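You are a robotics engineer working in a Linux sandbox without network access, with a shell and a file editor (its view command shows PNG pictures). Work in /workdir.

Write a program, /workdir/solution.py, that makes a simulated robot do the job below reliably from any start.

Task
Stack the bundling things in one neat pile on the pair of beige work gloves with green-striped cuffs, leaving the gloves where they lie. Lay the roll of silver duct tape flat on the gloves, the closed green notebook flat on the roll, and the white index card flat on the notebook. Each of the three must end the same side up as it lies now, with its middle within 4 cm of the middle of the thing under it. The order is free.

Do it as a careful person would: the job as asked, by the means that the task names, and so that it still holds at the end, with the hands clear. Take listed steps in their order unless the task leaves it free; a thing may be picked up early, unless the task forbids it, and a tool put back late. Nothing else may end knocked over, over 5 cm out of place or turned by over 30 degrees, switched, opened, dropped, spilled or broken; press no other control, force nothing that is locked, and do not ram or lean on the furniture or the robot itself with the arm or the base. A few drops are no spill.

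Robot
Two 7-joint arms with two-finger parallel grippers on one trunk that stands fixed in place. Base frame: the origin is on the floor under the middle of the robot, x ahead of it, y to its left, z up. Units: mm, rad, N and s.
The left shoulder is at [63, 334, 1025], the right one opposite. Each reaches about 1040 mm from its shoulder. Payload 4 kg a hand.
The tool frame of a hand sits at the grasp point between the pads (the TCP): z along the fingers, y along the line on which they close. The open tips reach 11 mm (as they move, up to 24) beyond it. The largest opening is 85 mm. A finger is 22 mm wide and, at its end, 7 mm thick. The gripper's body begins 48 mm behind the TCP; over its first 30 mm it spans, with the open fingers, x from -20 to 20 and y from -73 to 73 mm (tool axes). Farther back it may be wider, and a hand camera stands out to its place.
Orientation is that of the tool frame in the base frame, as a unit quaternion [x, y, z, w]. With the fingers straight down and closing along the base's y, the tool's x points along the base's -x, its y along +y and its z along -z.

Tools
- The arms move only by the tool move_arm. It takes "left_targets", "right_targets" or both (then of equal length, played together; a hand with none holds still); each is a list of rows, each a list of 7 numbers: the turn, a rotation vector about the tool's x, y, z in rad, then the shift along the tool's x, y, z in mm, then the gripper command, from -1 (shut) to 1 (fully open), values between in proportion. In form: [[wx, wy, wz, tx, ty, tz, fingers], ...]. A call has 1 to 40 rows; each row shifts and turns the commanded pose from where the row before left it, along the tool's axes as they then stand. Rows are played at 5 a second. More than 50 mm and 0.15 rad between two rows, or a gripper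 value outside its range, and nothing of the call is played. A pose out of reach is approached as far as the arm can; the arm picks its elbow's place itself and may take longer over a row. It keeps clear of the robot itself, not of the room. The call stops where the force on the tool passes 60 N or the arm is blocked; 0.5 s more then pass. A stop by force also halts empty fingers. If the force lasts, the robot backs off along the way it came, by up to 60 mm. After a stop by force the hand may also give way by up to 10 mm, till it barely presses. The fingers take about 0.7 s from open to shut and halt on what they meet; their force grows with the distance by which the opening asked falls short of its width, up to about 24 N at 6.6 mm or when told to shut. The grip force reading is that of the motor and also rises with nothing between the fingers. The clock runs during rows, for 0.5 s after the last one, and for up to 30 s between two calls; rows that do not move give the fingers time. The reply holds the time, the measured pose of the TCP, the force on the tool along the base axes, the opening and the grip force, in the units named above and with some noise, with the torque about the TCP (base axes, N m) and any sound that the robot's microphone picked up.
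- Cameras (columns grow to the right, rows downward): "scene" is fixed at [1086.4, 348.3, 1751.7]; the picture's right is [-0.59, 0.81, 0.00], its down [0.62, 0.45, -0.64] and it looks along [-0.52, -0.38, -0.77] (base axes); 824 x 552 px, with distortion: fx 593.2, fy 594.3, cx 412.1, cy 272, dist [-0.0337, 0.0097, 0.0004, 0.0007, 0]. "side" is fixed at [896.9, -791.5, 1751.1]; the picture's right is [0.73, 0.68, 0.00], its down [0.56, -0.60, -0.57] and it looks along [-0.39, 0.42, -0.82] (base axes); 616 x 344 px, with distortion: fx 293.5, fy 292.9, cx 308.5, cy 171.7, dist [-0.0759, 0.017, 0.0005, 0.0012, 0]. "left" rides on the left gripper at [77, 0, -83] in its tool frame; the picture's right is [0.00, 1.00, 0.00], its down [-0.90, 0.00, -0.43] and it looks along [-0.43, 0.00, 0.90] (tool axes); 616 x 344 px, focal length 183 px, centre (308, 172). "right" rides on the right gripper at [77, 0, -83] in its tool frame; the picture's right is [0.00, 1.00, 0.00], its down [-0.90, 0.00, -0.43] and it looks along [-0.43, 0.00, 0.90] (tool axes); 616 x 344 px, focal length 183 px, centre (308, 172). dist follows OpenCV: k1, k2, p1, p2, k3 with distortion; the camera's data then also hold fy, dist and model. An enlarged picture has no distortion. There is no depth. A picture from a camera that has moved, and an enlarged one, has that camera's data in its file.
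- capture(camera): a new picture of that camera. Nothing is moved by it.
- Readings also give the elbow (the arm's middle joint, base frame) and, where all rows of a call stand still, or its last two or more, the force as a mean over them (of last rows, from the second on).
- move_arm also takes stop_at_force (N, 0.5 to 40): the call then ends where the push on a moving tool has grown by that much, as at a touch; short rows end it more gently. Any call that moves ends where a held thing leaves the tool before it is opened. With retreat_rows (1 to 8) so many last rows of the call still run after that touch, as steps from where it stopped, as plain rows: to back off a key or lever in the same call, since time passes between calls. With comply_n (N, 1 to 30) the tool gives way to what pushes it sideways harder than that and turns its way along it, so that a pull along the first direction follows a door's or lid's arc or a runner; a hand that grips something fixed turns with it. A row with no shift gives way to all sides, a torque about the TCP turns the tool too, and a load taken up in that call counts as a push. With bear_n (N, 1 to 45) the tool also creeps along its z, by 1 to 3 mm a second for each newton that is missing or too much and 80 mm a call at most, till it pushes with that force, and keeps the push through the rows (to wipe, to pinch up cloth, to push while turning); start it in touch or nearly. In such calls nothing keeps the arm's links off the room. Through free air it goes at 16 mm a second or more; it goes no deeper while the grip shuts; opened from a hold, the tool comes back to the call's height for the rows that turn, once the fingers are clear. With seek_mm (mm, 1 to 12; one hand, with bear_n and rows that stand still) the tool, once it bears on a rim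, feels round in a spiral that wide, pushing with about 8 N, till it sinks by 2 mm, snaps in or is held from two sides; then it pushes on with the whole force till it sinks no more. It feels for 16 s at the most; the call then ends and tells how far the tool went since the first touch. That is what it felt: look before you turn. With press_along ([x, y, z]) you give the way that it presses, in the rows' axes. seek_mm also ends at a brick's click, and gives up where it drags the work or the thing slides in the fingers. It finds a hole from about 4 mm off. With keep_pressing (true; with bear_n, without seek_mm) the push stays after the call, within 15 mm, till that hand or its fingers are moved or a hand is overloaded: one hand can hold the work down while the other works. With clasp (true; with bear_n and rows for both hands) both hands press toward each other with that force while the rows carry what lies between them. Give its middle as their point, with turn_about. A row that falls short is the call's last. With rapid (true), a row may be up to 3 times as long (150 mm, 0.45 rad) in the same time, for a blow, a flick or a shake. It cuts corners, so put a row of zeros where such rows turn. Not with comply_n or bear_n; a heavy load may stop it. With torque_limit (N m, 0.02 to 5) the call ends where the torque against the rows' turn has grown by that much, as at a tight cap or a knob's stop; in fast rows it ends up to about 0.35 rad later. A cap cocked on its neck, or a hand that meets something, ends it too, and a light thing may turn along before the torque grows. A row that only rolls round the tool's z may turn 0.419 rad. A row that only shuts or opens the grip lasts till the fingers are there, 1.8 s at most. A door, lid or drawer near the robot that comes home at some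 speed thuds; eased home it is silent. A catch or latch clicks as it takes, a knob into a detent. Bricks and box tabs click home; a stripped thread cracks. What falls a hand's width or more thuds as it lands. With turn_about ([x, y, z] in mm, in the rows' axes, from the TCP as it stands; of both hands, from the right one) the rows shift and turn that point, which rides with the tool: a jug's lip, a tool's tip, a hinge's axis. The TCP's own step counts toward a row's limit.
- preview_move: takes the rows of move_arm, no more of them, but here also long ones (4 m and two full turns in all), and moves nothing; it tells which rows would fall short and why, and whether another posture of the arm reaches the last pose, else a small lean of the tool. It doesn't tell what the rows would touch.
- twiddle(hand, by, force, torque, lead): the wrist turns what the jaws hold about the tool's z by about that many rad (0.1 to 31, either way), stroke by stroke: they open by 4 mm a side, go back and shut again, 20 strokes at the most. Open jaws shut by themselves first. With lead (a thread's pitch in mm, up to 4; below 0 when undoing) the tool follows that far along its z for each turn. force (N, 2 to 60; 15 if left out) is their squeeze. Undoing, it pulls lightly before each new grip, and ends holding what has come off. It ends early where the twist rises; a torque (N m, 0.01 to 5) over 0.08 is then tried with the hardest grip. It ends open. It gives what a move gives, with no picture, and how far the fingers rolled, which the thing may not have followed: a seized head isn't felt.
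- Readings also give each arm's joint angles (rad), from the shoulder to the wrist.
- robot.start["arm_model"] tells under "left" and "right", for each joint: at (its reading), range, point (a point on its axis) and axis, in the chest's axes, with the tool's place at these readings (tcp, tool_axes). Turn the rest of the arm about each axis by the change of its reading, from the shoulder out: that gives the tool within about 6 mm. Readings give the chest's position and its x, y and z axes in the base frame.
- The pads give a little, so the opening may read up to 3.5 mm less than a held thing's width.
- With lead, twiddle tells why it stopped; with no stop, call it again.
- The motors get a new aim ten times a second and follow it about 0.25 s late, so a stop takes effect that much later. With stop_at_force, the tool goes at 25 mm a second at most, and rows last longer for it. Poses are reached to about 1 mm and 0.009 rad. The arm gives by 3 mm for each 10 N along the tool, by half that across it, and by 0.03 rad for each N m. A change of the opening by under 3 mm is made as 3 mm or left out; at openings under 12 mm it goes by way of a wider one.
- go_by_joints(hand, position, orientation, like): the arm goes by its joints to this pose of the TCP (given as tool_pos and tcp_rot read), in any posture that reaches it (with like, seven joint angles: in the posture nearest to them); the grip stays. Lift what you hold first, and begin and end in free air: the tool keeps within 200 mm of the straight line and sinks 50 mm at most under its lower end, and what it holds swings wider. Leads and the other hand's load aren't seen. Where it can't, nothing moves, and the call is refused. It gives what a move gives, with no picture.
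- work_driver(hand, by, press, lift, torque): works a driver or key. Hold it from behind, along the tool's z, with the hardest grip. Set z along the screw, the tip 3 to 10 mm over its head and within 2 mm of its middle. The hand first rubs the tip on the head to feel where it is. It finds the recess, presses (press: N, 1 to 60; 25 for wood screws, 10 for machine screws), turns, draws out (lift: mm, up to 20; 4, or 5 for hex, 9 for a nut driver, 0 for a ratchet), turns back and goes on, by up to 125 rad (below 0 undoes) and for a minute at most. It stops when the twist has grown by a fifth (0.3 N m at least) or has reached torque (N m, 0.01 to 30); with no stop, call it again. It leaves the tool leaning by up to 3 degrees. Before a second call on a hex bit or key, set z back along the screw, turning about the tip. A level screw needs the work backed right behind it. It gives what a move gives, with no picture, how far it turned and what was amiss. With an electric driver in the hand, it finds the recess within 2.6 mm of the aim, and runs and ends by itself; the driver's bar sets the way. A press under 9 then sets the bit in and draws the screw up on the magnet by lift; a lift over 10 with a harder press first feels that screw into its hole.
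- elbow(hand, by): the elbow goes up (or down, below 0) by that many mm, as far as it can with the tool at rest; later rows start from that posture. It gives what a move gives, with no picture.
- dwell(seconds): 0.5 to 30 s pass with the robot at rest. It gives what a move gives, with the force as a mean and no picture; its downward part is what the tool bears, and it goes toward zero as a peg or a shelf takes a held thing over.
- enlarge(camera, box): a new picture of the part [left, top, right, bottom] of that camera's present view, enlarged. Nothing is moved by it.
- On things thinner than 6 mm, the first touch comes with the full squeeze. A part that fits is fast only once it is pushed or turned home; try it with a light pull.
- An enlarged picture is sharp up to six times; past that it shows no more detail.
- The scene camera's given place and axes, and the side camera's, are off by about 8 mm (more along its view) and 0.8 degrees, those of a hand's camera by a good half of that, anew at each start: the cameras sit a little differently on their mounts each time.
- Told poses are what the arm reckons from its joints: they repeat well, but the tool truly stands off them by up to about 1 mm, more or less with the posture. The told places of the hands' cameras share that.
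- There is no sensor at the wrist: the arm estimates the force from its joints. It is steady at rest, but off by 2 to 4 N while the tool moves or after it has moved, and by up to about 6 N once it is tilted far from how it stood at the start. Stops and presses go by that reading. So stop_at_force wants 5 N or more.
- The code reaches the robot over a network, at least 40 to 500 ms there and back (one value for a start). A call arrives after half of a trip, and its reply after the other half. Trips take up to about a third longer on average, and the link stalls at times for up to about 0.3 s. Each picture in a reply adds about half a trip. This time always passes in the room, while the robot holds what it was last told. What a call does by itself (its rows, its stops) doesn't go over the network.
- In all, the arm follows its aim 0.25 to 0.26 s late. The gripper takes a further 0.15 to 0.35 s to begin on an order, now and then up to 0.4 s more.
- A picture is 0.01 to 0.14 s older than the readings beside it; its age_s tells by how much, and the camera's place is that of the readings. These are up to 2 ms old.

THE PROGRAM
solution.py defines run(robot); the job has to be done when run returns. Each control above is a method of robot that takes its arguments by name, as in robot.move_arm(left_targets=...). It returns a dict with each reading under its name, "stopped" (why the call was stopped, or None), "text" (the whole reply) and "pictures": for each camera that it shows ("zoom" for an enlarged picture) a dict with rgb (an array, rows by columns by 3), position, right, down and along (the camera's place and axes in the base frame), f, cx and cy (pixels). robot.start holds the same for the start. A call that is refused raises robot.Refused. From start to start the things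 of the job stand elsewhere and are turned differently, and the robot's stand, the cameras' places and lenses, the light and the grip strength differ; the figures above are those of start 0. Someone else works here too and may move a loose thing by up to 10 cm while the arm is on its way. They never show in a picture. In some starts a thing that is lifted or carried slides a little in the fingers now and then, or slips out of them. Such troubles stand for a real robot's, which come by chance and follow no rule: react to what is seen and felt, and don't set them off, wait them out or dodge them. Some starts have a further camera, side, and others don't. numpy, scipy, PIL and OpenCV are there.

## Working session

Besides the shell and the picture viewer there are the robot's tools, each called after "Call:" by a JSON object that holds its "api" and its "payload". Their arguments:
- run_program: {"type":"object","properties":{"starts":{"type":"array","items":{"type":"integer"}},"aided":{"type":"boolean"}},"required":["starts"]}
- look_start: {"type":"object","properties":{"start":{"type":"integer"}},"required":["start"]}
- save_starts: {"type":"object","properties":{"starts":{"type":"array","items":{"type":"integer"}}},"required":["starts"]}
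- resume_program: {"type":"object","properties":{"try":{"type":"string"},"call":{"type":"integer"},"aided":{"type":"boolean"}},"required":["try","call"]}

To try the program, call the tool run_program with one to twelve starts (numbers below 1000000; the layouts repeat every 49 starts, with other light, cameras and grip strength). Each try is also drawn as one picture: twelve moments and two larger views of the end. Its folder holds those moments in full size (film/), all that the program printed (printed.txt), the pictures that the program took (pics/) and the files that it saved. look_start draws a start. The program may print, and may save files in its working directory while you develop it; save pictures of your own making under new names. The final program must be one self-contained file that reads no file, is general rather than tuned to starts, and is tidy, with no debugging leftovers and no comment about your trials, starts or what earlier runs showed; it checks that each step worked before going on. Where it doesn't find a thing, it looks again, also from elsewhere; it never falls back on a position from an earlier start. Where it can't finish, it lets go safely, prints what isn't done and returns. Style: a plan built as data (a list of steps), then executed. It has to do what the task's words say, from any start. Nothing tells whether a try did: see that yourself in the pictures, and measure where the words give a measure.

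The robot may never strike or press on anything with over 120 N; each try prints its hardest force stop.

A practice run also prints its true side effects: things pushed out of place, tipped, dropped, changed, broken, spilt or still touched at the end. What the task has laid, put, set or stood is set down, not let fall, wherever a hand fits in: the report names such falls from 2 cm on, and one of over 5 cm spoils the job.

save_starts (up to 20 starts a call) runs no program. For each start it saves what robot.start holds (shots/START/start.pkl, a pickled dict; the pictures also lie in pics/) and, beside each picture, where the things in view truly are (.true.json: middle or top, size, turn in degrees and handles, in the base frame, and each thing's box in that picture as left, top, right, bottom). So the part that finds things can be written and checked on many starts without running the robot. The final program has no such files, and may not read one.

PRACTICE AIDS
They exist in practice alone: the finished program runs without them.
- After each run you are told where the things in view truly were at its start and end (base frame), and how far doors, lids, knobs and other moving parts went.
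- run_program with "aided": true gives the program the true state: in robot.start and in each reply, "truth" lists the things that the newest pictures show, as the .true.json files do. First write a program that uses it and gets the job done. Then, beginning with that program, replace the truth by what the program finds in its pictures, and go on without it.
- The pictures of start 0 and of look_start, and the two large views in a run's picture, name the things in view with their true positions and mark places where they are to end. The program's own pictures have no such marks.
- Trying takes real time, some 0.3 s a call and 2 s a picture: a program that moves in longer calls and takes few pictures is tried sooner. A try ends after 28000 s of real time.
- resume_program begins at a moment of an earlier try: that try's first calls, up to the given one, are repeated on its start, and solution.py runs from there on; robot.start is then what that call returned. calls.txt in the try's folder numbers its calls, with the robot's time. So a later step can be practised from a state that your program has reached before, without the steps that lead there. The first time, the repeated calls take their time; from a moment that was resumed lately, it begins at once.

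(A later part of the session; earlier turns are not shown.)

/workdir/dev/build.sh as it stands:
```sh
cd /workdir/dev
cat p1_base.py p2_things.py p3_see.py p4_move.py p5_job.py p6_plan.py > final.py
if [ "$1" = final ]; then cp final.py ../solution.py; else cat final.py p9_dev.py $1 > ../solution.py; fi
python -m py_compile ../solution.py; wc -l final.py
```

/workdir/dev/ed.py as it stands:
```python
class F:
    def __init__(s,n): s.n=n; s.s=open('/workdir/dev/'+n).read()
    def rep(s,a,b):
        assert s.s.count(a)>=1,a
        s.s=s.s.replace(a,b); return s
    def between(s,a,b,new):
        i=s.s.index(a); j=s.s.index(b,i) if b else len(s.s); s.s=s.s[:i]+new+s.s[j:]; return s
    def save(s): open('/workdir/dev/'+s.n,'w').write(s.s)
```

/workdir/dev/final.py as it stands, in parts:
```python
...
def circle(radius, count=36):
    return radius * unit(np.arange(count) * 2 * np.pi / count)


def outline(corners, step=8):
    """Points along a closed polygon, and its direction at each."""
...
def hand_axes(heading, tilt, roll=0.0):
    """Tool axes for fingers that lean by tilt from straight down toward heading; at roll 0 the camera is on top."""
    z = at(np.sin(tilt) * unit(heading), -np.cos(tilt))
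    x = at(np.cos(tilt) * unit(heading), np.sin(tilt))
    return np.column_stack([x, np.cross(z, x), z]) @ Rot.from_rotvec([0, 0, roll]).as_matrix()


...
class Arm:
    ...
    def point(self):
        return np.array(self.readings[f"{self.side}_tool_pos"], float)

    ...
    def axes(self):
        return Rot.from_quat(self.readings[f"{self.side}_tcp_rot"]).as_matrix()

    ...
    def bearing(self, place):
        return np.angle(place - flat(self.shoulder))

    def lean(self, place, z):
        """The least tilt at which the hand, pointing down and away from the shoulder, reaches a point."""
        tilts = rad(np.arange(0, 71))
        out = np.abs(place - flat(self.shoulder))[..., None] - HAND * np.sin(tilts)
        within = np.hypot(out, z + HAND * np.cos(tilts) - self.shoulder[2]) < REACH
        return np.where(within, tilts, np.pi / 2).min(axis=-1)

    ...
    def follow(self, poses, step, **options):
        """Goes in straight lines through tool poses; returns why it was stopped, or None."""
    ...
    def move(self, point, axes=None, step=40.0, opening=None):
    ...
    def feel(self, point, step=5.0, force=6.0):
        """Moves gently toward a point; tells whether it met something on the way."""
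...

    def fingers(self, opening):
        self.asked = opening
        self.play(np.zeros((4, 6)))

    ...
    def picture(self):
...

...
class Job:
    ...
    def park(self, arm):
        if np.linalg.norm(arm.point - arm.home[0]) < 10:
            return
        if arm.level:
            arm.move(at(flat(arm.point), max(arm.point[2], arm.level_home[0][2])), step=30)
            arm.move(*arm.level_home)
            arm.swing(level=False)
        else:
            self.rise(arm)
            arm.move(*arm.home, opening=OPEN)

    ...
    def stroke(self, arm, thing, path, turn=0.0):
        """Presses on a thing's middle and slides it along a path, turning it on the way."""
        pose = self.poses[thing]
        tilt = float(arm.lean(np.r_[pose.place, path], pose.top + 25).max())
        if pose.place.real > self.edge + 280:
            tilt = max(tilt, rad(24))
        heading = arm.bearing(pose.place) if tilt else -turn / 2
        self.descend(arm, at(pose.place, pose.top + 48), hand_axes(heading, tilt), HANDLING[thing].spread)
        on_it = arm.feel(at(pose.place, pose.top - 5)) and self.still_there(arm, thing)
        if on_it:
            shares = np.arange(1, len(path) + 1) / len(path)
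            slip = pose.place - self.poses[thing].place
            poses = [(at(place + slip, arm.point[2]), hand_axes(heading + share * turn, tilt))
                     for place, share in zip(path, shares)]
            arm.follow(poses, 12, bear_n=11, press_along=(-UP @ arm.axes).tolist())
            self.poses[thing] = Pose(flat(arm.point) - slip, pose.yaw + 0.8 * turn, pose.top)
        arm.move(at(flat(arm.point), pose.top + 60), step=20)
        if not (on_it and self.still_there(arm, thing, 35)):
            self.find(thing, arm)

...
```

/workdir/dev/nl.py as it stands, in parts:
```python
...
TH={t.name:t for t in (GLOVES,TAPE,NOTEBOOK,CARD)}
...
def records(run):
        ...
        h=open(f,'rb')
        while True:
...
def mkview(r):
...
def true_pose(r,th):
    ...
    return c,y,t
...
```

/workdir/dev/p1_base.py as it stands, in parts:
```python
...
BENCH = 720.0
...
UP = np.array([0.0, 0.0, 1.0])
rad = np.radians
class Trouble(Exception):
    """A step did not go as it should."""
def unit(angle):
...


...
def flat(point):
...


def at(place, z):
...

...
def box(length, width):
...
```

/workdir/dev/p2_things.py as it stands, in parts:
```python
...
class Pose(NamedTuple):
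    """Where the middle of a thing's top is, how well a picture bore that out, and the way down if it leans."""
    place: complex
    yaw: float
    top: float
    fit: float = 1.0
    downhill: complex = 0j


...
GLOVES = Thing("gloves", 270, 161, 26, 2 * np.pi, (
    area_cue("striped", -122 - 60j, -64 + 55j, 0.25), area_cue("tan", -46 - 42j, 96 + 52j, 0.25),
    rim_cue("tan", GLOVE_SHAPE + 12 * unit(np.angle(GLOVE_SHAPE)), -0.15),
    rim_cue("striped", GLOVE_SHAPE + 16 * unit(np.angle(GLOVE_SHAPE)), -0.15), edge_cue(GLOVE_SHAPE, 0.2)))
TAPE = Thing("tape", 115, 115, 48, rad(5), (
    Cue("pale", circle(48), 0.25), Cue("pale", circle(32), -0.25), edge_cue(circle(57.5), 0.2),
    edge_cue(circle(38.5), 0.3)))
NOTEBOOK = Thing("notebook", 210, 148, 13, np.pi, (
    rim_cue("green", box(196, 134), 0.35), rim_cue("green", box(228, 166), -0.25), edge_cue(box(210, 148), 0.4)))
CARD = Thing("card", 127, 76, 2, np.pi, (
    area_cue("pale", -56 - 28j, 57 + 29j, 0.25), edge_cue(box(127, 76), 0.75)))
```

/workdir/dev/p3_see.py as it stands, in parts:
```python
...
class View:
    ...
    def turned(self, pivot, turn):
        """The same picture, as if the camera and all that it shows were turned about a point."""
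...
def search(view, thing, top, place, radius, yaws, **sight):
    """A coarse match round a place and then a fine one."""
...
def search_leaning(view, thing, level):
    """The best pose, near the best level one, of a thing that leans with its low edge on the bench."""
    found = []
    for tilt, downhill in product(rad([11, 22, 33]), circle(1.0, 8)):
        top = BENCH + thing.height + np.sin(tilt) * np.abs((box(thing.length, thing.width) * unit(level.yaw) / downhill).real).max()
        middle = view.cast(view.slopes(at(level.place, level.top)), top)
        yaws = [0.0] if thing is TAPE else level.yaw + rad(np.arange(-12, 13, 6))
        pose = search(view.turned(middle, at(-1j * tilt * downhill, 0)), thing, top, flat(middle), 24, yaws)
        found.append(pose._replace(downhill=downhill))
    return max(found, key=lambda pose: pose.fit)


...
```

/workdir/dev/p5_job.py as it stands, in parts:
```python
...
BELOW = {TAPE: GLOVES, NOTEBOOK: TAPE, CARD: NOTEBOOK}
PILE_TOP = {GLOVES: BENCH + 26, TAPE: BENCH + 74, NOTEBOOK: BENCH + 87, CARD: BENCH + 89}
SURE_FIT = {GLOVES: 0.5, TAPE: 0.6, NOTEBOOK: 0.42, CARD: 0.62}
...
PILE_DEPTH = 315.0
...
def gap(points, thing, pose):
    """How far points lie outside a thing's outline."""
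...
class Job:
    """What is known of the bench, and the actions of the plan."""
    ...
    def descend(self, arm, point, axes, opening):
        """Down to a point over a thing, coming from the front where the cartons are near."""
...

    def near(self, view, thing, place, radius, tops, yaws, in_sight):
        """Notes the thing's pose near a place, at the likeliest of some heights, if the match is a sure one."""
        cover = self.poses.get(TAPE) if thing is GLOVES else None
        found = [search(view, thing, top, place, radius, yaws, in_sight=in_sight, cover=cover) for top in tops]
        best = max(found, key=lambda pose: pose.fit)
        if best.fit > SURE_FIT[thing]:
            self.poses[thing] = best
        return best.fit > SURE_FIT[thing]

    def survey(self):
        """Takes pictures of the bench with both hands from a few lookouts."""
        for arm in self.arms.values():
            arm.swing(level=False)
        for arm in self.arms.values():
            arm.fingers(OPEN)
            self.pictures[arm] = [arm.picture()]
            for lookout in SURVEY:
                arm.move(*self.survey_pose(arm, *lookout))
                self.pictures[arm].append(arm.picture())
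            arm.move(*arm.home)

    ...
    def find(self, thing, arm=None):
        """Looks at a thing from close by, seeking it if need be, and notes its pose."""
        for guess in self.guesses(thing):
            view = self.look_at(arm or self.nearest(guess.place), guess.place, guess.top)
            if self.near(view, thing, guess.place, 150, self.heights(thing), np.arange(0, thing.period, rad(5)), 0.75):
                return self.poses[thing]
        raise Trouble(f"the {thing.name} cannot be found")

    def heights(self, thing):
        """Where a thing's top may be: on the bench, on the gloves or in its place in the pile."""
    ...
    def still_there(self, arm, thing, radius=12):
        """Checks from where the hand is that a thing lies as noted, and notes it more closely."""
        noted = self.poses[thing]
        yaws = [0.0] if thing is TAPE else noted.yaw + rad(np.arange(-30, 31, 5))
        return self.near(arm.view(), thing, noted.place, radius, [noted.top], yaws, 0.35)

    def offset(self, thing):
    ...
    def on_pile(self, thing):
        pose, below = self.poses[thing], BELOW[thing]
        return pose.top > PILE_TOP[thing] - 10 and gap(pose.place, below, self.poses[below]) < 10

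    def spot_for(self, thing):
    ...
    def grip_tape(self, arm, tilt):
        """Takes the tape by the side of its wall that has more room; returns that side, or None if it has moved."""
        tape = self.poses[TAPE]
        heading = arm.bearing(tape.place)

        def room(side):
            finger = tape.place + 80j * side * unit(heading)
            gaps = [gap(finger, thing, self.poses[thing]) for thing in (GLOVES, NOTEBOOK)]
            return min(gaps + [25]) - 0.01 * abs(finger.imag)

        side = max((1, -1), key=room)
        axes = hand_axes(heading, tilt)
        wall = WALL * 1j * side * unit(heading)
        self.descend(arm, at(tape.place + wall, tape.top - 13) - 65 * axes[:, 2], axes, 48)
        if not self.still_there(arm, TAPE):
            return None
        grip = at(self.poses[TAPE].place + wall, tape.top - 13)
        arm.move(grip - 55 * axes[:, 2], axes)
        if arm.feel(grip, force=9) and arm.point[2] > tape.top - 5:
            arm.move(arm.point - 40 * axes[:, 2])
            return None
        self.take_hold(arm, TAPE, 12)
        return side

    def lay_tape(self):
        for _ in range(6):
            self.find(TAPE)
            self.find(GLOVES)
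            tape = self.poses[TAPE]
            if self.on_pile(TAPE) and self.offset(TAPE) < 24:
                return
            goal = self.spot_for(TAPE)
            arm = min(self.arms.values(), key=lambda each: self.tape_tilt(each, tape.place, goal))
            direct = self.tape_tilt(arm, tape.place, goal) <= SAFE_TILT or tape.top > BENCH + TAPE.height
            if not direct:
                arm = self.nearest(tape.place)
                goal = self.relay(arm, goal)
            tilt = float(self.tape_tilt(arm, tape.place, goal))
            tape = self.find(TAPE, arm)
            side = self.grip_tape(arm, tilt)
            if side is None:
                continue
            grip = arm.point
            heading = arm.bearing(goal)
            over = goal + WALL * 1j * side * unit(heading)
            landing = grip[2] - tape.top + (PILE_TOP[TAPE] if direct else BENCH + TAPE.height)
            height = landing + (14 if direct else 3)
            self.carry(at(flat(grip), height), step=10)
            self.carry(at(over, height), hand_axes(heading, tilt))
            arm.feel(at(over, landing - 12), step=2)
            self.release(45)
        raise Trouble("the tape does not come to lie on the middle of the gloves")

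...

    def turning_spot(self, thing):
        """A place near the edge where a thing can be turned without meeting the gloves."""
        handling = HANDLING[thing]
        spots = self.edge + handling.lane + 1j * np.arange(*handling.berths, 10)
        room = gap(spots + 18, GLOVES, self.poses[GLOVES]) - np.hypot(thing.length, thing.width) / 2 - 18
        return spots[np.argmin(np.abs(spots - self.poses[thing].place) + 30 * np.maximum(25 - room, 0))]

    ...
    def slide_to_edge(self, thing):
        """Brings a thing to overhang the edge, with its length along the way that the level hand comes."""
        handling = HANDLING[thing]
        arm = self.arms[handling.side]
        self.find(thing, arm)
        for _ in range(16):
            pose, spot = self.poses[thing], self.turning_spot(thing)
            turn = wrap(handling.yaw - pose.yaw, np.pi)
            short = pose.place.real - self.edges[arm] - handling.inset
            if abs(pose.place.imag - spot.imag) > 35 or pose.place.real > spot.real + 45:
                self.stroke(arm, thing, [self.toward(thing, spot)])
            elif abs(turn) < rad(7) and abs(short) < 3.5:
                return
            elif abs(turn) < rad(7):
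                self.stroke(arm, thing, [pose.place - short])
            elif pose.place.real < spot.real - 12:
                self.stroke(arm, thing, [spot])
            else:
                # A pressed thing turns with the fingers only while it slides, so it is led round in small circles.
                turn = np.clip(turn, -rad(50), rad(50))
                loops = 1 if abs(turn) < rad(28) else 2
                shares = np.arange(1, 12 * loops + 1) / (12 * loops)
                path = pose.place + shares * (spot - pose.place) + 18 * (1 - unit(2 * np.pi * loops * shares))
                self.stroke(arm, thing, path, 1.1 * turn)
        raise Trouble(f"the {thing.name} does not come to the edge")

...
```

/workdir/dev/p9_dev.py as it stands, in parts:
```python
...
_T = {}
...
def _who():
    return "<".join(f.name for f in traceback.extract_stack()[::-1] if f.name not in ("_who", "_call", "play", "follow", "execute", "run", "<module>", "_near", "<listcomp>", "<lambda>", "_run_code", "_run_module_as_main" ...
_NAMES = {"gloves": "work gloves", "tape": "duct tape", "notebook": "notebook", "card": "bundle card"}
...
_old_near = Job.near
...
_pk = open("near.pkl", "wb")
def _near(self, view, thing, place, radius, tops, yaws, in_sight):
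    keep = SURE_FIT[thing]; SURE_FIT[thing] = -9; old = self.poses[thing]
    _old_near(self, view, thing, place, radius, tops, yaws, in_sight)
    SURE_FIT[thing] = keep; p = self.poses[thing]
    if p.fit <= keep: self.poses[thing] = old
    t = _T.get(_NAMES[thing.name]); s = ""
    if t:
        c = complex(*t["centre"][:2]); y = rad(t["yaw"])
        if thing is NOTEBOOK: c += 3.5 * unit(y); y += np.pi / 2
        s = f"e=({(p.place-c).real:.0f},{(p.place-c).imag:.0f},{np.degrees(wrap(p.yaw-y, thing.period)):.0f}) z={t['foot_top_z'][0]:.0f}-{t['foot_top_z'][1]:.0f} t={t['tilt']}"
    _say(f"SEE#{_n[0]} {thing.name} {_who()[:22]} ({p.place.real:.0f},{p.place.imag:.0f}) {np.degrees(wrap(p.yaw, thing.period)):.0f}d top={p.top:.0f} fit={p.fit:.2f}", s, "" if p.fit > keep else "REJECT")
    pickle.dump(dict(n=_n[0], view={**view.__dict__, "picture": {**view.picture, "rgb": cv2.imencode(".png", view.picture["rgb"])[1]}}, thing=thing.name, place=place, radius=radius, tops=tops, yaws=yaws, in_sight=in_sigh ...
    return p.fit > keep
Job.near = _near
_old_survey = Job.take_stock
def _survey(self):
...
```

```bash
cd /workdir && S='s/ elb=.*q=\[[^]]*\]//'; awk '/RECOVER test drop/{n++} n==1' runs/015_start24/log.txt | grep -E "^SEE| stroke<|feel<" | sed "$S" | cut -c1-140 | head -14; cd dev; cat > l2.py <<'E'
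exec(open('nl.py').read().split("if __name__")[0])
import sys,collections
D=collections.defaultdict(list)
for r in records(sys.argv[1]):
    th=TH[r['thing']]; p=Pose(*r['got'])
    if th is GLOVES or r['radius']<100: continue
    c,y,t=true_pose(r,th)
    if t['tilt']>2 or abs(p.place-c)>20: continue
    if len(D[th.name])>=60: continue
    q=search_leaning(mkview(r),th,p); D[th.name].append((round(float(q.fit-p.fit),2),round(float(p.fit),2)))
for k,v in D.items(): print(k,sorted(v)[-5:],'min level',min(a[1] for a in v))
E
OMP_NUM_THREADS=1 python l2.py 013
```

```text
#120 221s r feel<recover<_recover p=[ 404.8 -432.1  726.9] z=[78.6 61.8  0.8] F=[-2.2  3.2  0.8] o=12.9 
SEE#130 notebook find (502,-310) -49d top=733 fit=0.46 e=(3,43,89) z=720-733 t=0 
SEE#132 notebook find<slide_to_edge (498,-354) 42d top=733 fit=0.94 e=(-1,-1,0) z=720-733 t=0 
#134 256s r feel<stroke<slide_to_edge p=[ 498.4 -354.3  743.8] z=[  -0.2   -0.2 -100. ] F=[-2.1 -0.2  1.2] o=85.0 STOP stopped in row 10 (ri
SEE#135 notebook still_there<stroke<sli (498,-354) 41d top=733 fit=0.97 e=(-1,-1,-1) z=720-733 t=0 
#136 258s r stroke<slide_to_edge p=[ 482.8 -354.2  743.4] z=[   0.6   -0.  -100. ] F=[-0.8  1.1 10.5] o=85.8 
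SEE#138 notebook still_there<stroke<sli (483,-354) 41d top=733 fit=0.97 e=(-1,-1,0) z=720-733 t=0 
SEE#142 tape find<watch_pile (772,39) -2d top=794 fit=0.98 e=(-1,-0,1) z=746-794 t=0 
#147 282s r feel<pick_up p=[ 409.5 -417.4  725.9] z=[75.5 65.5 -0.5] F=[-2.4  2.8  0.4] o=44.8 
SEE#153 notebook still_there<lay (770,40) 46d top=826 fit=0.70 e=(-1,-0,-0) z=811-827 t=1 
#155 301s r feel<lay p=[697.4 -40.8 800.1] z=[58.6 81.   0.9] F=[-3.5  3.3  1.5] o=12.9 STOP stopped in row 12 (right hand): the force on th
SEE#162 notebook find<centre (762,40) 50d top=807 fit=0.76 e=(-1,1,0) z=794-807 t=0 
SEE#164 card find (462,501) -26d top=722 fit=0.99 e=(-2,1,0) z=720-722 t=0 
SEE#166 card find<slide_to_edge (463,500) -26d top=722 fit=1.00 e=(-1,-0,0) z=720-722 t=0 
card [(0.04, 1.0), (0.05, 1.0), (0.05, 1.01), (0.07, 0.95), (0.08, 0.94)] min level 0.88
tape [(-0.05, 0.89), (-0.05, 0.97), (-0.05, 0.98), (-0.04, 0.95), (-0.04, 0.99)] min level 0.88
notebook [(-0.19, 0.86), (-0.19, 0.86), (-0.17, 0.79), (-0.17, 0.83), (-0.15, 0.81)] min level 0.55
```

```bash
cd /workdir/dev && python - <<'E'
from ed import F
f=F('p3_see.py')
f.rep('''        top = BENCH + thing.height + np.sin(tilt) * np.abs((box(thing.length, thing.width) * unit(level.yaw) / downhill).real).max()
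''','''        extent = (box(thing.length, thing.width) * unit(level.yaw) / downhill).real.max()
        top = BENCH + thing.height + np.sin(tilt) * (thing.width / 2 if thing is TAPE else extent)
''').save()
f=F('p5_job.py')
f.between('    def near(self','    def survey(self','''    def near(self, view, thing, place, radius, tops, yaws, in_sight):
        """The best match near a place, at the likeliest of some heights."""
        cover = self.poses[TAPE] if thing is GLOVES else None
        found = [search(view, thing, top, place, radius, yaws, in_sight=in_sight, cover=cover) for top in tops]
        return max(found, key=lambda pose: pose.fit)

    def note(self, thing, pose):
        """Takes a match for the thing's pose if it is a sure one, and tells whether it is."""
        if pose.fit > SURE_FIT[thing]:
            self.poses[thing] = pose
        return pose.fit > SURE_FIT[thing]

''')
f.rep('''            if self.near(view, thing, guess.place, 150, self.heights(thing), np.arange(0, thing.period, rad(5)), 0.75):
                return self.poses[thing]
''','''            pose = self.near(view, thing, guess.place, 150, self.heights(thing), np.arange(0, thing.period, rad(5)), 0.75)
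            if thing in BELOW and pose.fit < 0.82 and gap(pose.place, GLOVES, self.poses[GLOVES]) < thing.length / 2:
                leaning = search_leaning(view, thing, pose)
                pose = leaning if leaning.fit > pose.fit + 0.1 else pose
            if self.note(thing, pose):
                return pose
''')
f.rep('''        return self.near(arm.view(), thing, noted.place, radius, [noted.top], yaws, 0.35)
''','''        return self.note(thing, self.near(arm.view(), thing, noted.place, radius, [noted.top], yaws, 0.35))
''')
f.rep('''        return pose.top > PILE_TOP[thing] - 10 and gap(pose.place, below, self.poses[below]) < 10
''','''        return not pose.downhill and pose.top > PILE_TOP[thing] - 10 and gap(pose.place, below, self.poses[below]) < 10
''')
f.rep('''        if not self.still_there(arm, TAPE):
            return None
''','''        if not (tape.downhill or self.still_there(arm, TAPE)):
            return None
''')
f.rep('''            height = landing + (14 if direct else 3)
''','''            height = landing + (14 if direct else 3) + 20 * abs(tape.downhill)
''')
f.rep('''    def turning_spot(''','''    def draw_off(self, arm, thing):
        """Draws a thing that leans on the pile down onto the bench."""
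        pose = self.poses[thing]
        start, end = pose.place + thing.width * np.array([0.2, 1.0]) * pose.downhill
        end = complex(np.clip(end.real, self.edge + 60, self.edge + PILE_DEPTH), end.imag)
        tilt = float(arm.lean(np.array([start, end]), pose.top + 25).max())
        self.descend(arm, at(start, pose.top + 60), hand_axes(arm.bearing(start), tilt), 15)
        if arm.feel(at(start, BENCH + 10), step=2):
            arm.follow([(at(end, arm.point[2]), arm.axes)], 4, bear_n=8, press_along=(-UP @ arm.axes).tolist())
            self.poses[thing] = pose._replace(place=pose.place + flat(arm.point) - start)
        self.find(thing, arm)

    def turning_spot(''')
f.rep('''            if abs(pose.place.imag - spot.imag) > 35 or''','''            if pose.downhill:
                self.draw_off(arm, thing)
            elif abs(pose.place.imag - spot.imag) > 35 or''')
f.save()
f=F('p9_dev.py')
f.between('def _near(','    t = _T.get','''_last = {}
def _near(self, *a):
    _last["a"] = a
    return _old_near(self, *a)
_old_note = Job.note
def _note(self, thing, p):
    view, thing, place, radius, tops, yaws, in_sight = _last["a"]; keep = SURE_FIT[thing]
    _old_note(self, thing, p)
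''').rep('Job.near = _near','Job.near = _near\nJob.note = _note').rep('"_near", ','"_near", "_note", ').rep('''fit={p.fit:.2f}", s,''','''fit={p.fit:.2f}", s, f"LEAN {np.degrees(np.angle(p.downhill)):.0f}" if p.downhill else "",''').save()
E
cat > p10_drop.py <<'E'
import os
_rng = np.random.default_rng(int.from_bytes(os.urandom(4), "little"))
_drops = {TAPE: float(_rng.uniform(70, 130)), NOTEBOOK: float(_rng.uniform(75, 170)), CARD: float(_rng.uniform(95, 160))}
_old_carry = Job.carry
def _carry(self, point, axes=None, step=15.0):
    arm, thing, least = self.load
    far = abs(flat(point) - flat(arm.point))
    if thing in _drops and far > 70:
        shares = np.linspace(0, 1, 50)
        goal = arm.axes if axes is None else axes
        off = self.poses[thing].place - flat(arm.point)
        turn = np.angle(flat((goal @ arm.axes.T)[:, 0]))
        d = np.abs(flat(arm.point) + shares * flat(point - arm.point) + off * unit(turn * shares) - self.poses[GLOVES].place)
        if d.min() < _drops[thing]:
            share = shares[np.argmax(d < _drops.pop(thing))]
            mid = arm.axes @ Rot.from_rotvec(share * Rot.from_matrix(arm.axes.T @ goal).as_rotvec()).as_matrix()
            _old_carry(self, arm.point + share * (point - arm.point), mid, step)
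            print("TEST DROP", thing.name, "from gloves", round(abs(self.poses[thing].place - self.poses[GLOVES].place)))
            arm.fingers(45 if thing is TAPE else 60)
            arm.follow([(arm.point - 60 * arm.axes[:, 2], arm.axes)], 45)
            arm.fingers(0)
            raise Trouble("test drop")
    _old_carry(self, point, axes, step)
Job.carry = _carry
E
sh build.sh p10_drop.py
```

```text
1033 final.py
```

Call:
{"api": "run_program", "payload": {"starts": [23,31,32,33,35], "aided": true}}

```text
start 23: the program ran to its end; ended at 1567 s after 734 calls; force stops 0; side effects: none; picture: runs/016_start23/film.png
truly, at the start (base frame, mm): duct tape middle [793.0, -450.0, 744.0], turned 174.0 degrees; work gloves middle [772.0, 12.0, 733.0], turned -48.0 degrees; notebook middle [567.0, -569.0, 726.0], turned -137.0 degrees; bundle card middle [632.0, 254.0, 721.0], turned 146.0 degrees; ball of twine middle [890.0, -580.0, 755.0], turned -90.0 degrees; marker pen middle [810.0, -740.0, 729.0], turned -102.0 degrees
truly, at the end (base frame, mm): duct tape middle [789.0, 9.0, 770.0], turned -172.0 degrees; work gloves middle [772.0, 12.0, 733.0], turned -48.0 degrees; notebook middle [787.0, 11.0, 801.0], turned -39.0 degrees; bundle card middle [784.0, 13.0, 808.0], turned 141.0 degrees
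truly, parts that move: red carton top front flap turns from 90 (shut) to 0 (open) degrees: -52.1 at the start, -52.1 to -52.1 on the way, -52.1 at the end; green-marked carton top front flap turns from 90 (shut) to 0 (open) degrees: -1 at the start, -1 to -1 on the way, -1 at the end; foil-lined carton top front flap turns from 90 (shut) to 0 (open) degrees: -35 at the start, -35 to -35 on the way, -35 at the end; red carton top right flap turns from 90 (shut) to 0 (open) degrees: 50.2 at the start, 50.2 to 50.2 on the way, 50.2 at the end; green-marked carton tape length turns from 0 (shut) to 165 (open) degrees: -90.2 at the start, -90.2 to -90.2 on the way, -90.2 at the end; red carton tape length turns from 0 (shut) to 165 (open) degrees: -0.1 at the start, -0.1 to -0.1 on the way, -0.1 at the end; red carton top left flap turns from 90 (shut) to 0 (open) degrees: 27 at the start, 27 to 27 on the way, 27 at the end; small carton top front flap turns from 90 (shut) to 0 (open) degrees: 48 at the start, 48 to 48 on the way, 48 at the end
TEST DROP tape from gloves 95
Trouble in 'lay the tape on the gloves': test drop
TEST DROP notebook from gloves 73
Trouble in 'lay the notebook on the tape': test drop
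TEST DROP card from gloves 106
Trouble in 'lay the card on the notebook': test drop
Trouble in 'slide the card over the edge': the card does not come to the edge
Trouble in 'slide the card over the edge': the card does not come to the edge
Trouble in 'slide the card over the edge': the card does not come to the edge
Done: the tape, the notebook and the card lie on the gloves.

start 31: the program ran to its end; ended at 598 s after 274 calls; force stops 0; side effects: none; picture: runs/016_start31/film.png
truly, at the start (base frame, mm): duct tape middle [773.0, -374.0, 744.0], turned 18.0 degrees; work gloves middle [610.0, -122.0, 733.0], turned -163.0 degrees; notebook middle [560.0, -605.0, 726.0], turned 162.0 degrees; bundle card middle [753.0, 497.0, 721.0], turned -163.0 degrees
truly, at the end (base frame, mm): duct tape middle [609.0, -117.0, 770.0], turned 43.0 degrees; work gloves middle [610.0, -120.0, 733.0], turned -163.0 degrees; notebook middle [612.0, -118.0, 801.0], turned 140.0 degrees; bundle card middle [607.0, -107.0, 808.0], turned 141.0 degrees
truly, parts that move: red carton top front flap turns from 90 (shut) to 0 (open) degrees: -52.1 at the start, -52.1 to -52.1 on the way, -52.1 at the end; green-marked carton top front flap turns from 90 (shut) to 0 (open) degrees: -1 at the start, -1 to -1 on the way, -1 at the end; foil-lined carton top front flap turns from 90 (shut) to 0 (open) degrees: -35 at the start, -35 to -35 on the way, -35 at the end; red carton top right flap turns from 90 (shut) to 0 (open) degrees: 50.2 at the start, 50.2 to 50.2 on the way, 50.2 at the end; green-marked carton tape length turns from 0 (shut) to 165 (open) degrees: -90.2 at the start, -90.2 to -90.2 on the way, -90.2 at the end; red carton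 tape length turns from 0 (shut) to 165 (open) degrees: -0.1 at the start, -0.1 to -0.1 on the way, -0.1 at the end; red carton top left flap turns from 90 (shut) to 0 (open) degrees: 27 at the start, 27 to 27 on the way, 27 at the end; small carton top front flap turns from 90 (shut) to 0 (open) degrees: 48 at the start, 48 to 48 on the way, 48 at the end
Trouble in 'lay the tape on the gloves': the fingers missed the tape
TEST DROP tape from gloves 69
Trouble in 'lay the tape on the gloves': test drop
TEST DROP notebook from gloves 143
Trouble in 'lay the notebook on the tape': test drop
TEST DROP card from gloves 95
Trouble in 'lay the card on the notebook': test drop
Done: the tape, the notebook and the card lie on the gloves.

start 32: the program ran to its end; ended at 617 s after 334 calls; force stops 0; side effects: none; picture: runs/016_start32/film.png
truly, at the start (base frame, mm): duct tape middle [913.0, -442.0, 744.0], turned 99.0 degrees; work gloves middle [659.0, -17.0, 733.0], turned 81.0 degrees; notebook middle [670.0, -419.0, 726.0], turned -128.0 degrees; bundle card middle [863.0, 289.0, 721.0], turned -108.0 degrees
truly, at the end (base frame, mm): duct tape middle [663.0, -20.0, 770.0], turned 136.0 degrees; work gloves middle [659.0, -17.0, 733.0], turned 81.0 degrees; notebook middle [661.0, -17.0, 801.0], turned -40.0 degrees; bundle card middle [655.0, -9.0, 808.0], turned 141.0 degrees
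truly, parts that move: red carton top front flap turns from 90 (shut) to 0 (open) degrees: -52.1 at the start, -52.1 to -52.1 on the way, -52.1 at the end; green-marked carton top front flap turns from 90 (shut) to 0 (open) degrees: -1 at the start, -1 to -1 on the way, -1 at the end; red carton tape length turns from 0 (shut) to 165 (open) degrees: -0.1 at the start, -0.1 to -0.1 on the way, -0.1 at the end; small carton top front flap turns from 90 (shut) to 0 (open) degrees: 48 at the start, 48 to 48 on the way, 48 at the end; foil-lined carton top front flap turns from 90 (shut) to 0 (open) degrees: -35 at the start, -35 to -35 on the way, -35 at the end; green-marked carton tape length turns from 0 (shut) to 165 (open) degrees: -90.2 at the start, -90.2 to -90.2 on the way, -90.2 at the end; red carton top right flap turns from 90 (shut) to 0 (open) degrees: 50.2 at the start, 50.2 to 50.2 on the way, 50.2 at the end; red carton bottom front flap turns from 90 (shut) to 0 (open) degrees: 89.9 at the start, 89.9 to 89.9 on the way, 89.9 at the end
TEST DROP tape from gloves 102
Trouble in 'lay the tape on the gloves': test drop
TEST DROP notebook from gloves 104
Trouble in 'lay the notebook on the tape': test drop
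TEST DROP card from gloves 156
Trouble in 'lay the card on the notebook': test drop
Done: the tape, the notebook and the card lie on the gloves.

start 33: the program ran to its end; ended at 636 s after 341 calls; force stops 0; side effects: none; picture: runs/016_start33/film.png
truly, at the start (base frame, mm): duct tape middle [754.0, -482.0, 744.0], turned 75.0 degrees; work gloves middle [595.0, -85.0, 733.0], turned -141.0 degrees; notebook middle [554.0, -491.0, 726.0], turned 162.0 degrees; bundle card middle [642.0, 288.0, 721.0], turned 17.0 degrees
truly, at the end (base frame, mm): duct tape middle [594.0, -95.0, 770.0], turned 111.0 degrees; work gloves middle [595.0, -85.0, 733.0], turned -141.0 degrees; notebook middle [597.0, -97.0, 801.0], turned 139.0 degrees; bundle card middle [588.0, -85.0, 808.0], turned -41.0 degrees
truly, parts that move: red carton top front flap turns from 90 (shut) to 0 (open) degrees: -52.1 at the start, -52.1 to -52.1 on the way, -52.1 at the end; green-marked carton top front flap turns from 90 (shut) to 0 (open) degrees: -1 at the start, -1 to -1 on the way, -1 at the end; foil-lined carton top front flap turns from 90 (shut) to 0 (open) degrees: -35 at the start, -35 to -35 on the way, -35 at the end; red carton top right flap turns from 90 (shut) to 0 (open) degrees: 50.2 at the start, 50.2 to 50.2 on the way, 50.2 at the end; green-marked carton tape length turns from 0 (shut) to 165 (open) degrees: -90.2 at the start, -90.2 to -90.2 on the way, -90.2 at the end; red carton tape length turns from 0 (shut) to 165 (open) degrees: -0.1 at the start, -0.1 to -0.1 on the way, -0.1 at the end; red carton top left flap turns from 90 (shut) to 0 (open) degrees: 27 at the start, 27 to 27 on the way, 27 at the end; small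 carton top front flap turns from 90 (shut) to 0 (open) degrees: 48 at the start, 48 to 48 on the way, 48 at the end
TEST DROP tape from gloves 80
Trouble in 'lay the tape on the gloves': test drop
TEST DROP notebook from gloves 103
Trouble in 'lay the notebook on the tape': test drop
TEST DROP card from gloves 119
Trouble in 'lay the card on the notebook': test drop
Done: the tape, the notebook and the card lie on the gloves.

start 35: the program ran to its end; ended at 738 s after 390 calls; force stops 0; side effects: bundle card on the floor; bundle card was dropped, not set down; bundle card was let fall 75 cm into its place; picture: runs/016_start35/film.png
truly, at the start (base frame, mm): duct tape middle [786.0, -308.0, 744.0], turned 119.0 degrees; work gloves middle [570.0, -210.0, 733.0], turned 69.0 degrees; notebook middle [631.0, -573.0, 726.0], turned -60.0 degrees; bundle card middle [812.0, 144.0, 721.0], turned -138.0 degrees; ball of twine middle [890.0, -630.0, 755.0], turned -90.0 degrees; small carton top front flap middle [993.0, -381.0, 875.0], turned to 48.0 degrees (shut 90.0, open 0.0)
truly, at the end (base frame, mm): duct tape middle [568.0, -211.0, 770.0], turned 129.0 degrees; work gloves middle [569.0, -210.0, 733.0], turned 69.0 degrees; notebook middle [567.0, -210.0, 801.0], turned -40.0 degrees; bundle card middle [392.0, -39.0, 1.0], turned 10.0 degrees
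truly, parts that move: small carton top front flap turns from 90 (shut) to 0 (open) degrees: 48 at the start, 48 to 48 on the way, 48 at the end; red carton top front flap turns from 90 (shut) to 0 (open) degrees: -52.1 at the start, -52.1 to -52.1 on the way, -52.1 at the end; green-marked carton top front flap turns from 90 (shut) to 0 (open) degrees: -1 at the start, -1 to -1 on the way, -1 at the end; red carton top right flap turns from 90 (shut) to 0 (open) degrees: 50.2 at the start, 50.2 to 50.2 on the way, 50.2 at the end; red carton tape length turns from 0 (shut) to 165 (open) degrees: -0.1 at the start, -0.1 to -0.1 on the way, -0.1 at the end; red carton top left flap turns from 90 (shut) to 0 (open) degrees: 27 at the start, 27 to 27 on the way, 27 at the end; plain carton top front flap turns from 90 (shut) to 0 (open) degrees: 2 at the start, 2 to 2 on the way, 2 at the end; small carton top left flap turns from 90 (shut) to 0 (open) degrees: -12 at the start, -12 to -12 on the way, -12 at the end
TEST DROP tape from gloves 76
Trouble in 'lay the tape on the gloves': test drop
TEST DROP notebook from gloves 145
Trouble in 'lay the notebook on the tape': test drop
TEST DROP card from gloves 123
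Trouble in 'lay the card on the notebook': test drop
Trouble in letting go: the left hand did not get there: out of reach
Trouble in 'find the card': the card cannot be found
Trouble in 'slide the card over the edge': the left hand did not get there: out of reach
Trouble in 'find the card': the card cannot be found
Trouble in 'find the card': the right hand did not get there: out of reach
Trouble in 'find the card': the card cannot be found
Trouble in 'find the card': the right hand did not get there: out of reach
Not done: find the card; slide the card over the edge; look at the notebook; pick up the card; lay the card on the notebook; centre the card; bring the hands clear
```

```bash
cd /workdir && S='s/ elb=.*q=\[[^]]*\]//; s/ z=\[[^]]*\]//'; echo 35; awk '/RECOVER test drop/{n++} n==2' runs/016_start35/log.txt | tail -5 | sed "$S" | cut -c1-150;  awk '/RECOVER test drop/{n++} n>=3' runs/016_start35/log.txt | head -14| sed "$S" | cut -c1-150; echo 23;  awk '/RECOVER test drop/{n++} n>=3' runs/016_start23/log.txt | grep -E "^SEE|draw_off<| stroke<" | grep -vE "^#[0-9]+ [0-9]+s l move" | head -14| sed "$S" | cut -c1-150; echo 31; grep -B6 "RECOVER the fingers" runs/016_start31/log.txt | sed "$S" | cut -c1-150; grep -A8 "RECOVER the fingers" runs/016_start31/log.txt | grep SEE | cut -c1-120; echo; grep -h LEAN runs/016_start3*/log.txt | cut -c1-130
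```

```text
35
#236 461s l move<carry<_carry<bring_over<lay p=[502.6 331.3 827. ] F=[ 0.6 -0.9  0.6] o=2.4 
#237 467s l move<carry<_carry<bring_over<lay p=[498.7 -29.  828.3] F=[-0.3 -1.5  1.3] o=2.4 
#238 469s l fingers<_carry<bring_over<lay p=[498.6 -29.2 828.6] F=[-0.1 -1.5  1.4] o=60.0 
#239 470s l _carry<bring_over<lay p=[464.1  20.7 828.8] F=[-1.  -2.4 -1. ] o=60.0 
#240 473s l fingers<_carry<bring_over<lay p=[464.5  20.5 828.6] F=[-1.5 -2.4 -0.7] o=0.0 
RECOVER test drop
#241 475s l fingers<release<recover<_recover p=[464.5  20.5 828.6] F=[-1.7 -2.7 -0.8] o=48.8 
#242 477s l move<release<recover<_recover p=[430.3  69.5 828.9] F=[-1.7 -2.1  1. ] o=48.8 
#243 479s l move<park<recover<_recover p=[432.1  69.9 896. ] F=[-0.1 -3.7  1.8] o=48.8 
#244 480s l move<park<recover<_recover p=[431.8  69.8 898.2] F=[ 0.1 -2.9  1.7] o=48.8 
#245 481s l move<park<recover<_recover p=[433.   69.5 901.8] F=[-0.5 -3.1  2.5] o=48.8 
#246 482s r move<look_at<find p=[ 473.7 -123.8 1117.1] F=[ 2.1 -0.8  0.4] o=84.8 
SEE#247 card find (433,-151) 0d top=809 fit=0.23 e=(41,-112,-10) z=0-2 t=0  REJECT
#248 487s r move<look_at<find p=[ 630.4 -681.   992.3] F=[ 0.6 -1.6 -0.8] o=84.8 
SEE#249 card find (741,-806) -90d top=748 fit=0.37 e=(349,-767,80) z=0-2 t=0  REJECT
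#250 490s r move<look_at<find p=[ 594.5 -733.   994.6] F=[ 1.4 -0.1  0.9] o=84.8 
SEE#251 card find (742,-819) -90d top=722 fit=0.38 e=(350,-780,80) z=0-2 t=0  REJECT
#252 491s l move<park<guesses<find p=[434.2  69.5 905.3] F=[ 0.3 -3.5  0.5] o=48.8 
#253 492s l move<park<guesses<find p=[436.5  69.9 912.5] F=[ 0.8 -2.5  1.5] o=48.8 
23
SEE#266 card find (679,134) -35d top=735 fit=0.86 e=(1,0,-0) z=718-762 t=17 LEAN 135 
SEE#268 card find<slide_to_edge (681,134) -35d top=735 fit=0.88 e=(3,0,-0) z=718-762 t=17 LEAN 135 
#270 540s l feel<draw_off<slide_to_edge p=[669.9 145.5 765.9] F=[0.1 0.6 2.7] o=14.8 STOP stopped in row 17 (left hand): the force on the tool changed
#271 544s l draw_off<slide_to_edge p=[626.1 186.9 745.5] F=[ 0.8 -2.3  3.1] o=15.1 
SEE#274 card find<draw_off<slide_to (677,137) -35d top=748 fit=0.95 e=(-1,2,-0) z=718-761 t=17 LEAN 135 
#276 558s l feel<draw_off<slide_to_edge p=[665.7 147.9 764.5] F=[-0.6  0.4  2.8] o=15.1 STOP stopped in row 25 (left hand): the force on the tool chan
#277 562s l draw_off<slide_to_edge p=[624.2 191.4 744.4] F=[ 0.4 -2.1  1.6] o=15.1 
SEE#280 card find<draw_off<slide_to (679,136) -35d top=748 fit=0.85 e=(2,-0,-0) z=718-761 t=17  
SEE#283 card still_there<stroke<sli (677,140) -36d top=748 fit=0.77 e=(-0,4,-1) z=718-761 t=17  
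#284 575s l stroke<slide_to_edge p=[604.4 241.3 743.2] F=[ 5.  -5.6 12. ] o=36.4 
SEE#287 card still_there<stroke<sli (580,214) -35d top=748 fit=-0.10 e=(-97,78,-0) z=718-761 t=17  REJECT
SEE#290 card find<stroke<slide_to_e (675,139) -35d top=748 fit=0.91 e=(-2,3,-0) z=718-761 t=17 LEAN 135 
#292 590s l feel<draw_off<slide_to_edge p=[665.1 150.  764.1] F=[-0.5 -1.3  1.9] o=14.4 STOP stopped in row 25 (left hand): the force on the tool chan
#293 594s l draw_off<slide_to_edge p=[622.2 192.7 744.6] F=[ 1.2 -2.3  4.4] o=14.4 
31
#70 138s r move<descend<grip_tape<lay_tape p=[ 738.3 -326.3  869.3] F=[ 1.3  0.4 -0.7] o=48.3 
#71 139s r move<descend<grip_tape<lay_tape p=[ 775.4 -326.9  821.1] F=[-0.4  0.7  0.2] o=48.3 
SEE#72 tape still_there<grip_tape< (772,-374) 0d top=768 fit=0.78 e=(-1,0,2) z=720-768 t=0  
#73 141s r move<grip_tape<lay_tape p=[ 773.7 -326.3  809.9] F=[ 0.4 -2.7  0.5] o=48.3 
#74 144s r feel<grip_tape<lay_tape p=[ 775.1 -325.8  754.4] F=[-0.5 -1.5  0.9] o=48.3 
#75 147s r fingers<take_hold<grip_tape<lay_tape p=[ 775.1 -325.9  754.6] F=[-0.4 -1.5  0.8] o=0.0 
RECOVER the fingers missed the tape
SEE#79 tape find<lay_tape (855,-331) 2d top=768 fit=0.86 e=(1,-2,2) z=720-768 t=0  
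SEE#81 gloves find<lay_tape (611,-133) -162d top=738 fit=0.79 e=(1,-11,1) z=720-746 t=0  
SEE#83 tape find<lay_tape (854,-330) -2d top=768 fit=0.82 e=(0,-1,-2) z=720-768 t=0  

SEE#170 notebook find (616,-269) 45d top=747 fit=0.79 e=(-1,1,0) z=720-761 t=10 LEAN -45 
SEE#172 notebook find<slide_to_edge (616,-270) 45d top=747 fit=0.82 e=(-0,0,0) z=720-761 t=10 LEAN -45 
SEE#96 tape find<lay_tape (666,-242) 2d top=790 fit=0.82 e=(9,-2,2) z=711-819 t=24 LEAN 0 
SEE#100 tape find<lay_tape (666,-242) 0d top=790 fit=0.85 e=(9,-2,-0) z=711-819 t=24 LEAN 0 
```

```bash
cd /workdir && S='s/ elb=.*q=\[[^]]*\]//; s/ z=\[[^]]*\]//'; awk '/RECOVER test drop/{n++} n>=3' runs/016_start23/log.txt | grep -E "^SEE.*find|l draw_off<|l stroke<" | sed "$S" | sed 's/find<[a-z_<]*//; s/<slide_to_edge//' | cut -c1-90 | awk 'NR>8' | awk '/t=0/{k++} k<3' | tail -12; ls runs/016_start23/pics | grep -E "^2[6-8]"
```

```text
#293 594s l draw_off p=[622.2 192.7 744.6] F=[ 1.2 -2.3  4.4] o=14.4 
SEE#296 card  (679,136) -35d top=748 fit=0.84 e=(2,-1,-0) z=718-761 t=17  
#300 608s l stroke p=[602.7 243.8 743.4] F=[ 4.5 -0.8 11. ] o=32.4 
SEE#305 card  (677,141) -37d top=747 fit=0.90 e=(1,3,-2) z=718-760 t=16 LEAN 90 
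#308 626s l draw_off p=[677.  216.1 744.5] F=[ 0.  -1.4  2.7] o=14.8 
268_left.json
268_left.png
278_left.json
278_left.png
280_left.json
280_left.png
282_left.json
282_left.png
285_right.json
285_right.png
```

```bash
cd /workdir && S='s/ elb=.*q=\[[^]]*\]//; s/ z=\[[^]]*\]//'; awk '/RECOVER test drop/{n++} n>=3' runs/016_start23/log.txt | grep -E "^SEE.*card find|l draw_off<|l stroke<" | sed "$S" | sed 's/find<[a-z_<]*//; s/<slide_to_edge//' | cut -c1-90 | grep -B9 -m1 -A1 "z=720-722"; cd dev; python - <<'E'
exec(open('nl.py').read().split("if __name__")[0])
ims=[]
for r in records('016_start23'):
    if r['n'] in (268,283):
        im=mkview(r).picture['rgb'][:,:,::-1]; ims.append(cv2.resize(im[0:230,160:460],None,fx=2,fy=2,interpolation=cv2.INTER_CUBIC))
cv2.imwrite('o.png',np.hstack(ims))
E
```

```text
#624 1382s l draw_off p=[610.7 220.6 745.7] F=[ 0.2 -3.4  4.2] o=15.5 
SEE#627 card  (662,170) -41d top=748 fit=0.79 e=(0,-0,0) z=718-749 t=13  
#631 1395s l stroke p=[580.  274.2 743. ] F=[ 3.8 -3.7  9.1] o=36.7 
SEE#636 card  (659,175) -42d top=748 fit=0.71 e=(-2,3,0) z=718-748 t=12  
#640 1410s l stroke p=[571.9 283.6 743. ] F=[ 5.  -0.6 11. ] o=36.4 
SEE#645 card  (660,176) -45d top=748 fit=0.70 e=(-2,4,-1) z=718-747 t=12  
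#649 1425s l stroke p=[571.6 281.8 743. ] F=[ 7.6 -3.7  7.8] o=36.4 
SEE#654 card  (661,177) -47d top=748 fit=0.69 e=(-1,4,-1) z=718-747 t=12  
#658 1439s l stroke p=[570.6 283.2 744.5] F=[ 2.9 -2.8  9.3] o=36.7 
SEE#663 card  (609,239) -48d top=722 fit=1.10 e=(2,1,0) z=720-722 t=0  
#667 1452s l stroke p=[549.  316.5 745.1] F=[ 2.6 -2.7 10.3] o=36.4 
```

View /workdir/dev/o.png

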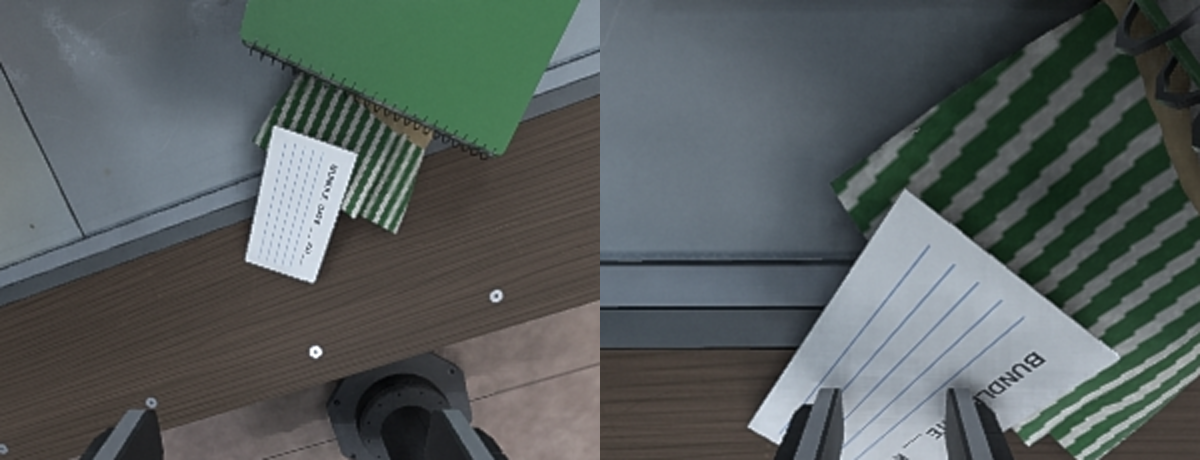

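```bash
cd /workdir/dev && python - <<'E'
from ed import F
F('p2_things.py').rep('''how well a picture bore that out, and the way down if it leans."""''','''how well a picture bore that out, and whether the thing leans."""''').rep('    downhill: complex = 0j\n','    leans: bool = False\n').save()
F('p3_see.py').rep('''        pose = search(view.turned(middle, at(-1j * tilt * downhill, 0)), thing, top, flat(middle), 24, yaws)
        found.append(pose._replace(downhill=downhill))
    return max(found, key=lambda pose: pose.fit)
''','''        found.append(search(view.turned(middle, at(-1j * tilt * downhill, 0)), thing, top, flat(middle), 24, yaws))
    return max(found, key=lambda pose: pose.fit)._replace(leans=True)
''').save()
f=F('p5_job.py')
f.between('    def draw_off(','    def turning_spot(','''    def draw_off(self, arm, thing):
        """Draws a thing that rests on the gloves down onto the bench, by its part that is farthest from them."""
        pose, gloves = self.poses[thing], self.poses[GLOVES]
        inner = pose.place + outline(box(thing.length - 40, thing.width - 40))[0] * unit(pose.yaw)
        room = gap(inner, GLOVES, gloves) - 2 * np.maximum(self.edge + 30 - inner.real, 0)
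        start = inner[room > room.max() - 15].mean()
        ends = start + circle(0.8 * thing.width)
        ends = np.clip(ends.real, self.edge + 60, self.edge + PILE_DEPTH) + 1j * ends.imag
        end = ends[np.argmax(gap(ends, GLOVES, gloves))]
        tilt = float(arm.lean(np.array([start, end]), pose.top + 25).max())
        self.descend(arm, at(start, pose.top + 60), hand_axes(arm.bearing(start), tilt), 15)
        if arm.feel(at(start, BENCH + 10), step=3):
            arm.rub([(at(end, arm.point[2]), arm.axes)], 5)
            self.poses[thing] = pose._replace(place=pose.place + flat(arm.point) - start)
        self.find(thing, arm)

''')
f.rep('''            arm.follow(poses, 12, bear_n=11, press_along=(-UP @ arm.axes).tolist())
''','''            arm.rub(poses, 12)
''')
f.rep('            if pose.downhill:\n','            if pose.top > BENCH + thing.height:\n')
f.rep('not pose.downhill and','not pose.leans and').rep('tape.downhill or','tape.leans or').rep('20 * abs(tape.downhill)','(20 if tape.leans else 0)').rep('pose.fit < 0.82','pose.fit < 0.9')
f.rep('''            arm.move(at(flat(arm.point), max(arm.point[2], arm.level_home[0][2])), step=30)
''','''            arm.follow([(at(flat(arm.point), arm.level_home[0][2]), arm.axes)], 30)
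''')
f.save()
F('p4_move.py').rep('''    def fingers(self''','''    def rub(self, poses, step):
        """Goes through poses while it presses down, so that what lies under the fingers comes along."""
        self.follow(poses, step, bear_n=11, press_along=(-UP @ self.axes).tolist())

    def fingers(self''').save()
F('p9_dev.py').rep('''f"LEAN {np.degrees(np.angle(p.downhill)):.0f}" if p.downhill else ""''','''"LEAN" if p.leans else ""''').save()
E
sh build.sh p10_drop.py; grep -n "downhill" final.py
```

```text
1040 final.py
252:    for tilt, downhill in product(rad([11, 22, 33]), circle(1.0, 8)):
253:        extent = (box(thing.length, thing.width) * unit(level.yaw) / downhill).real.max()
257:        found.append(search(view.turned(middle, at(-1j * tilt * downhill, 0)), thing, top, flat(middle), 24, yaws))
```

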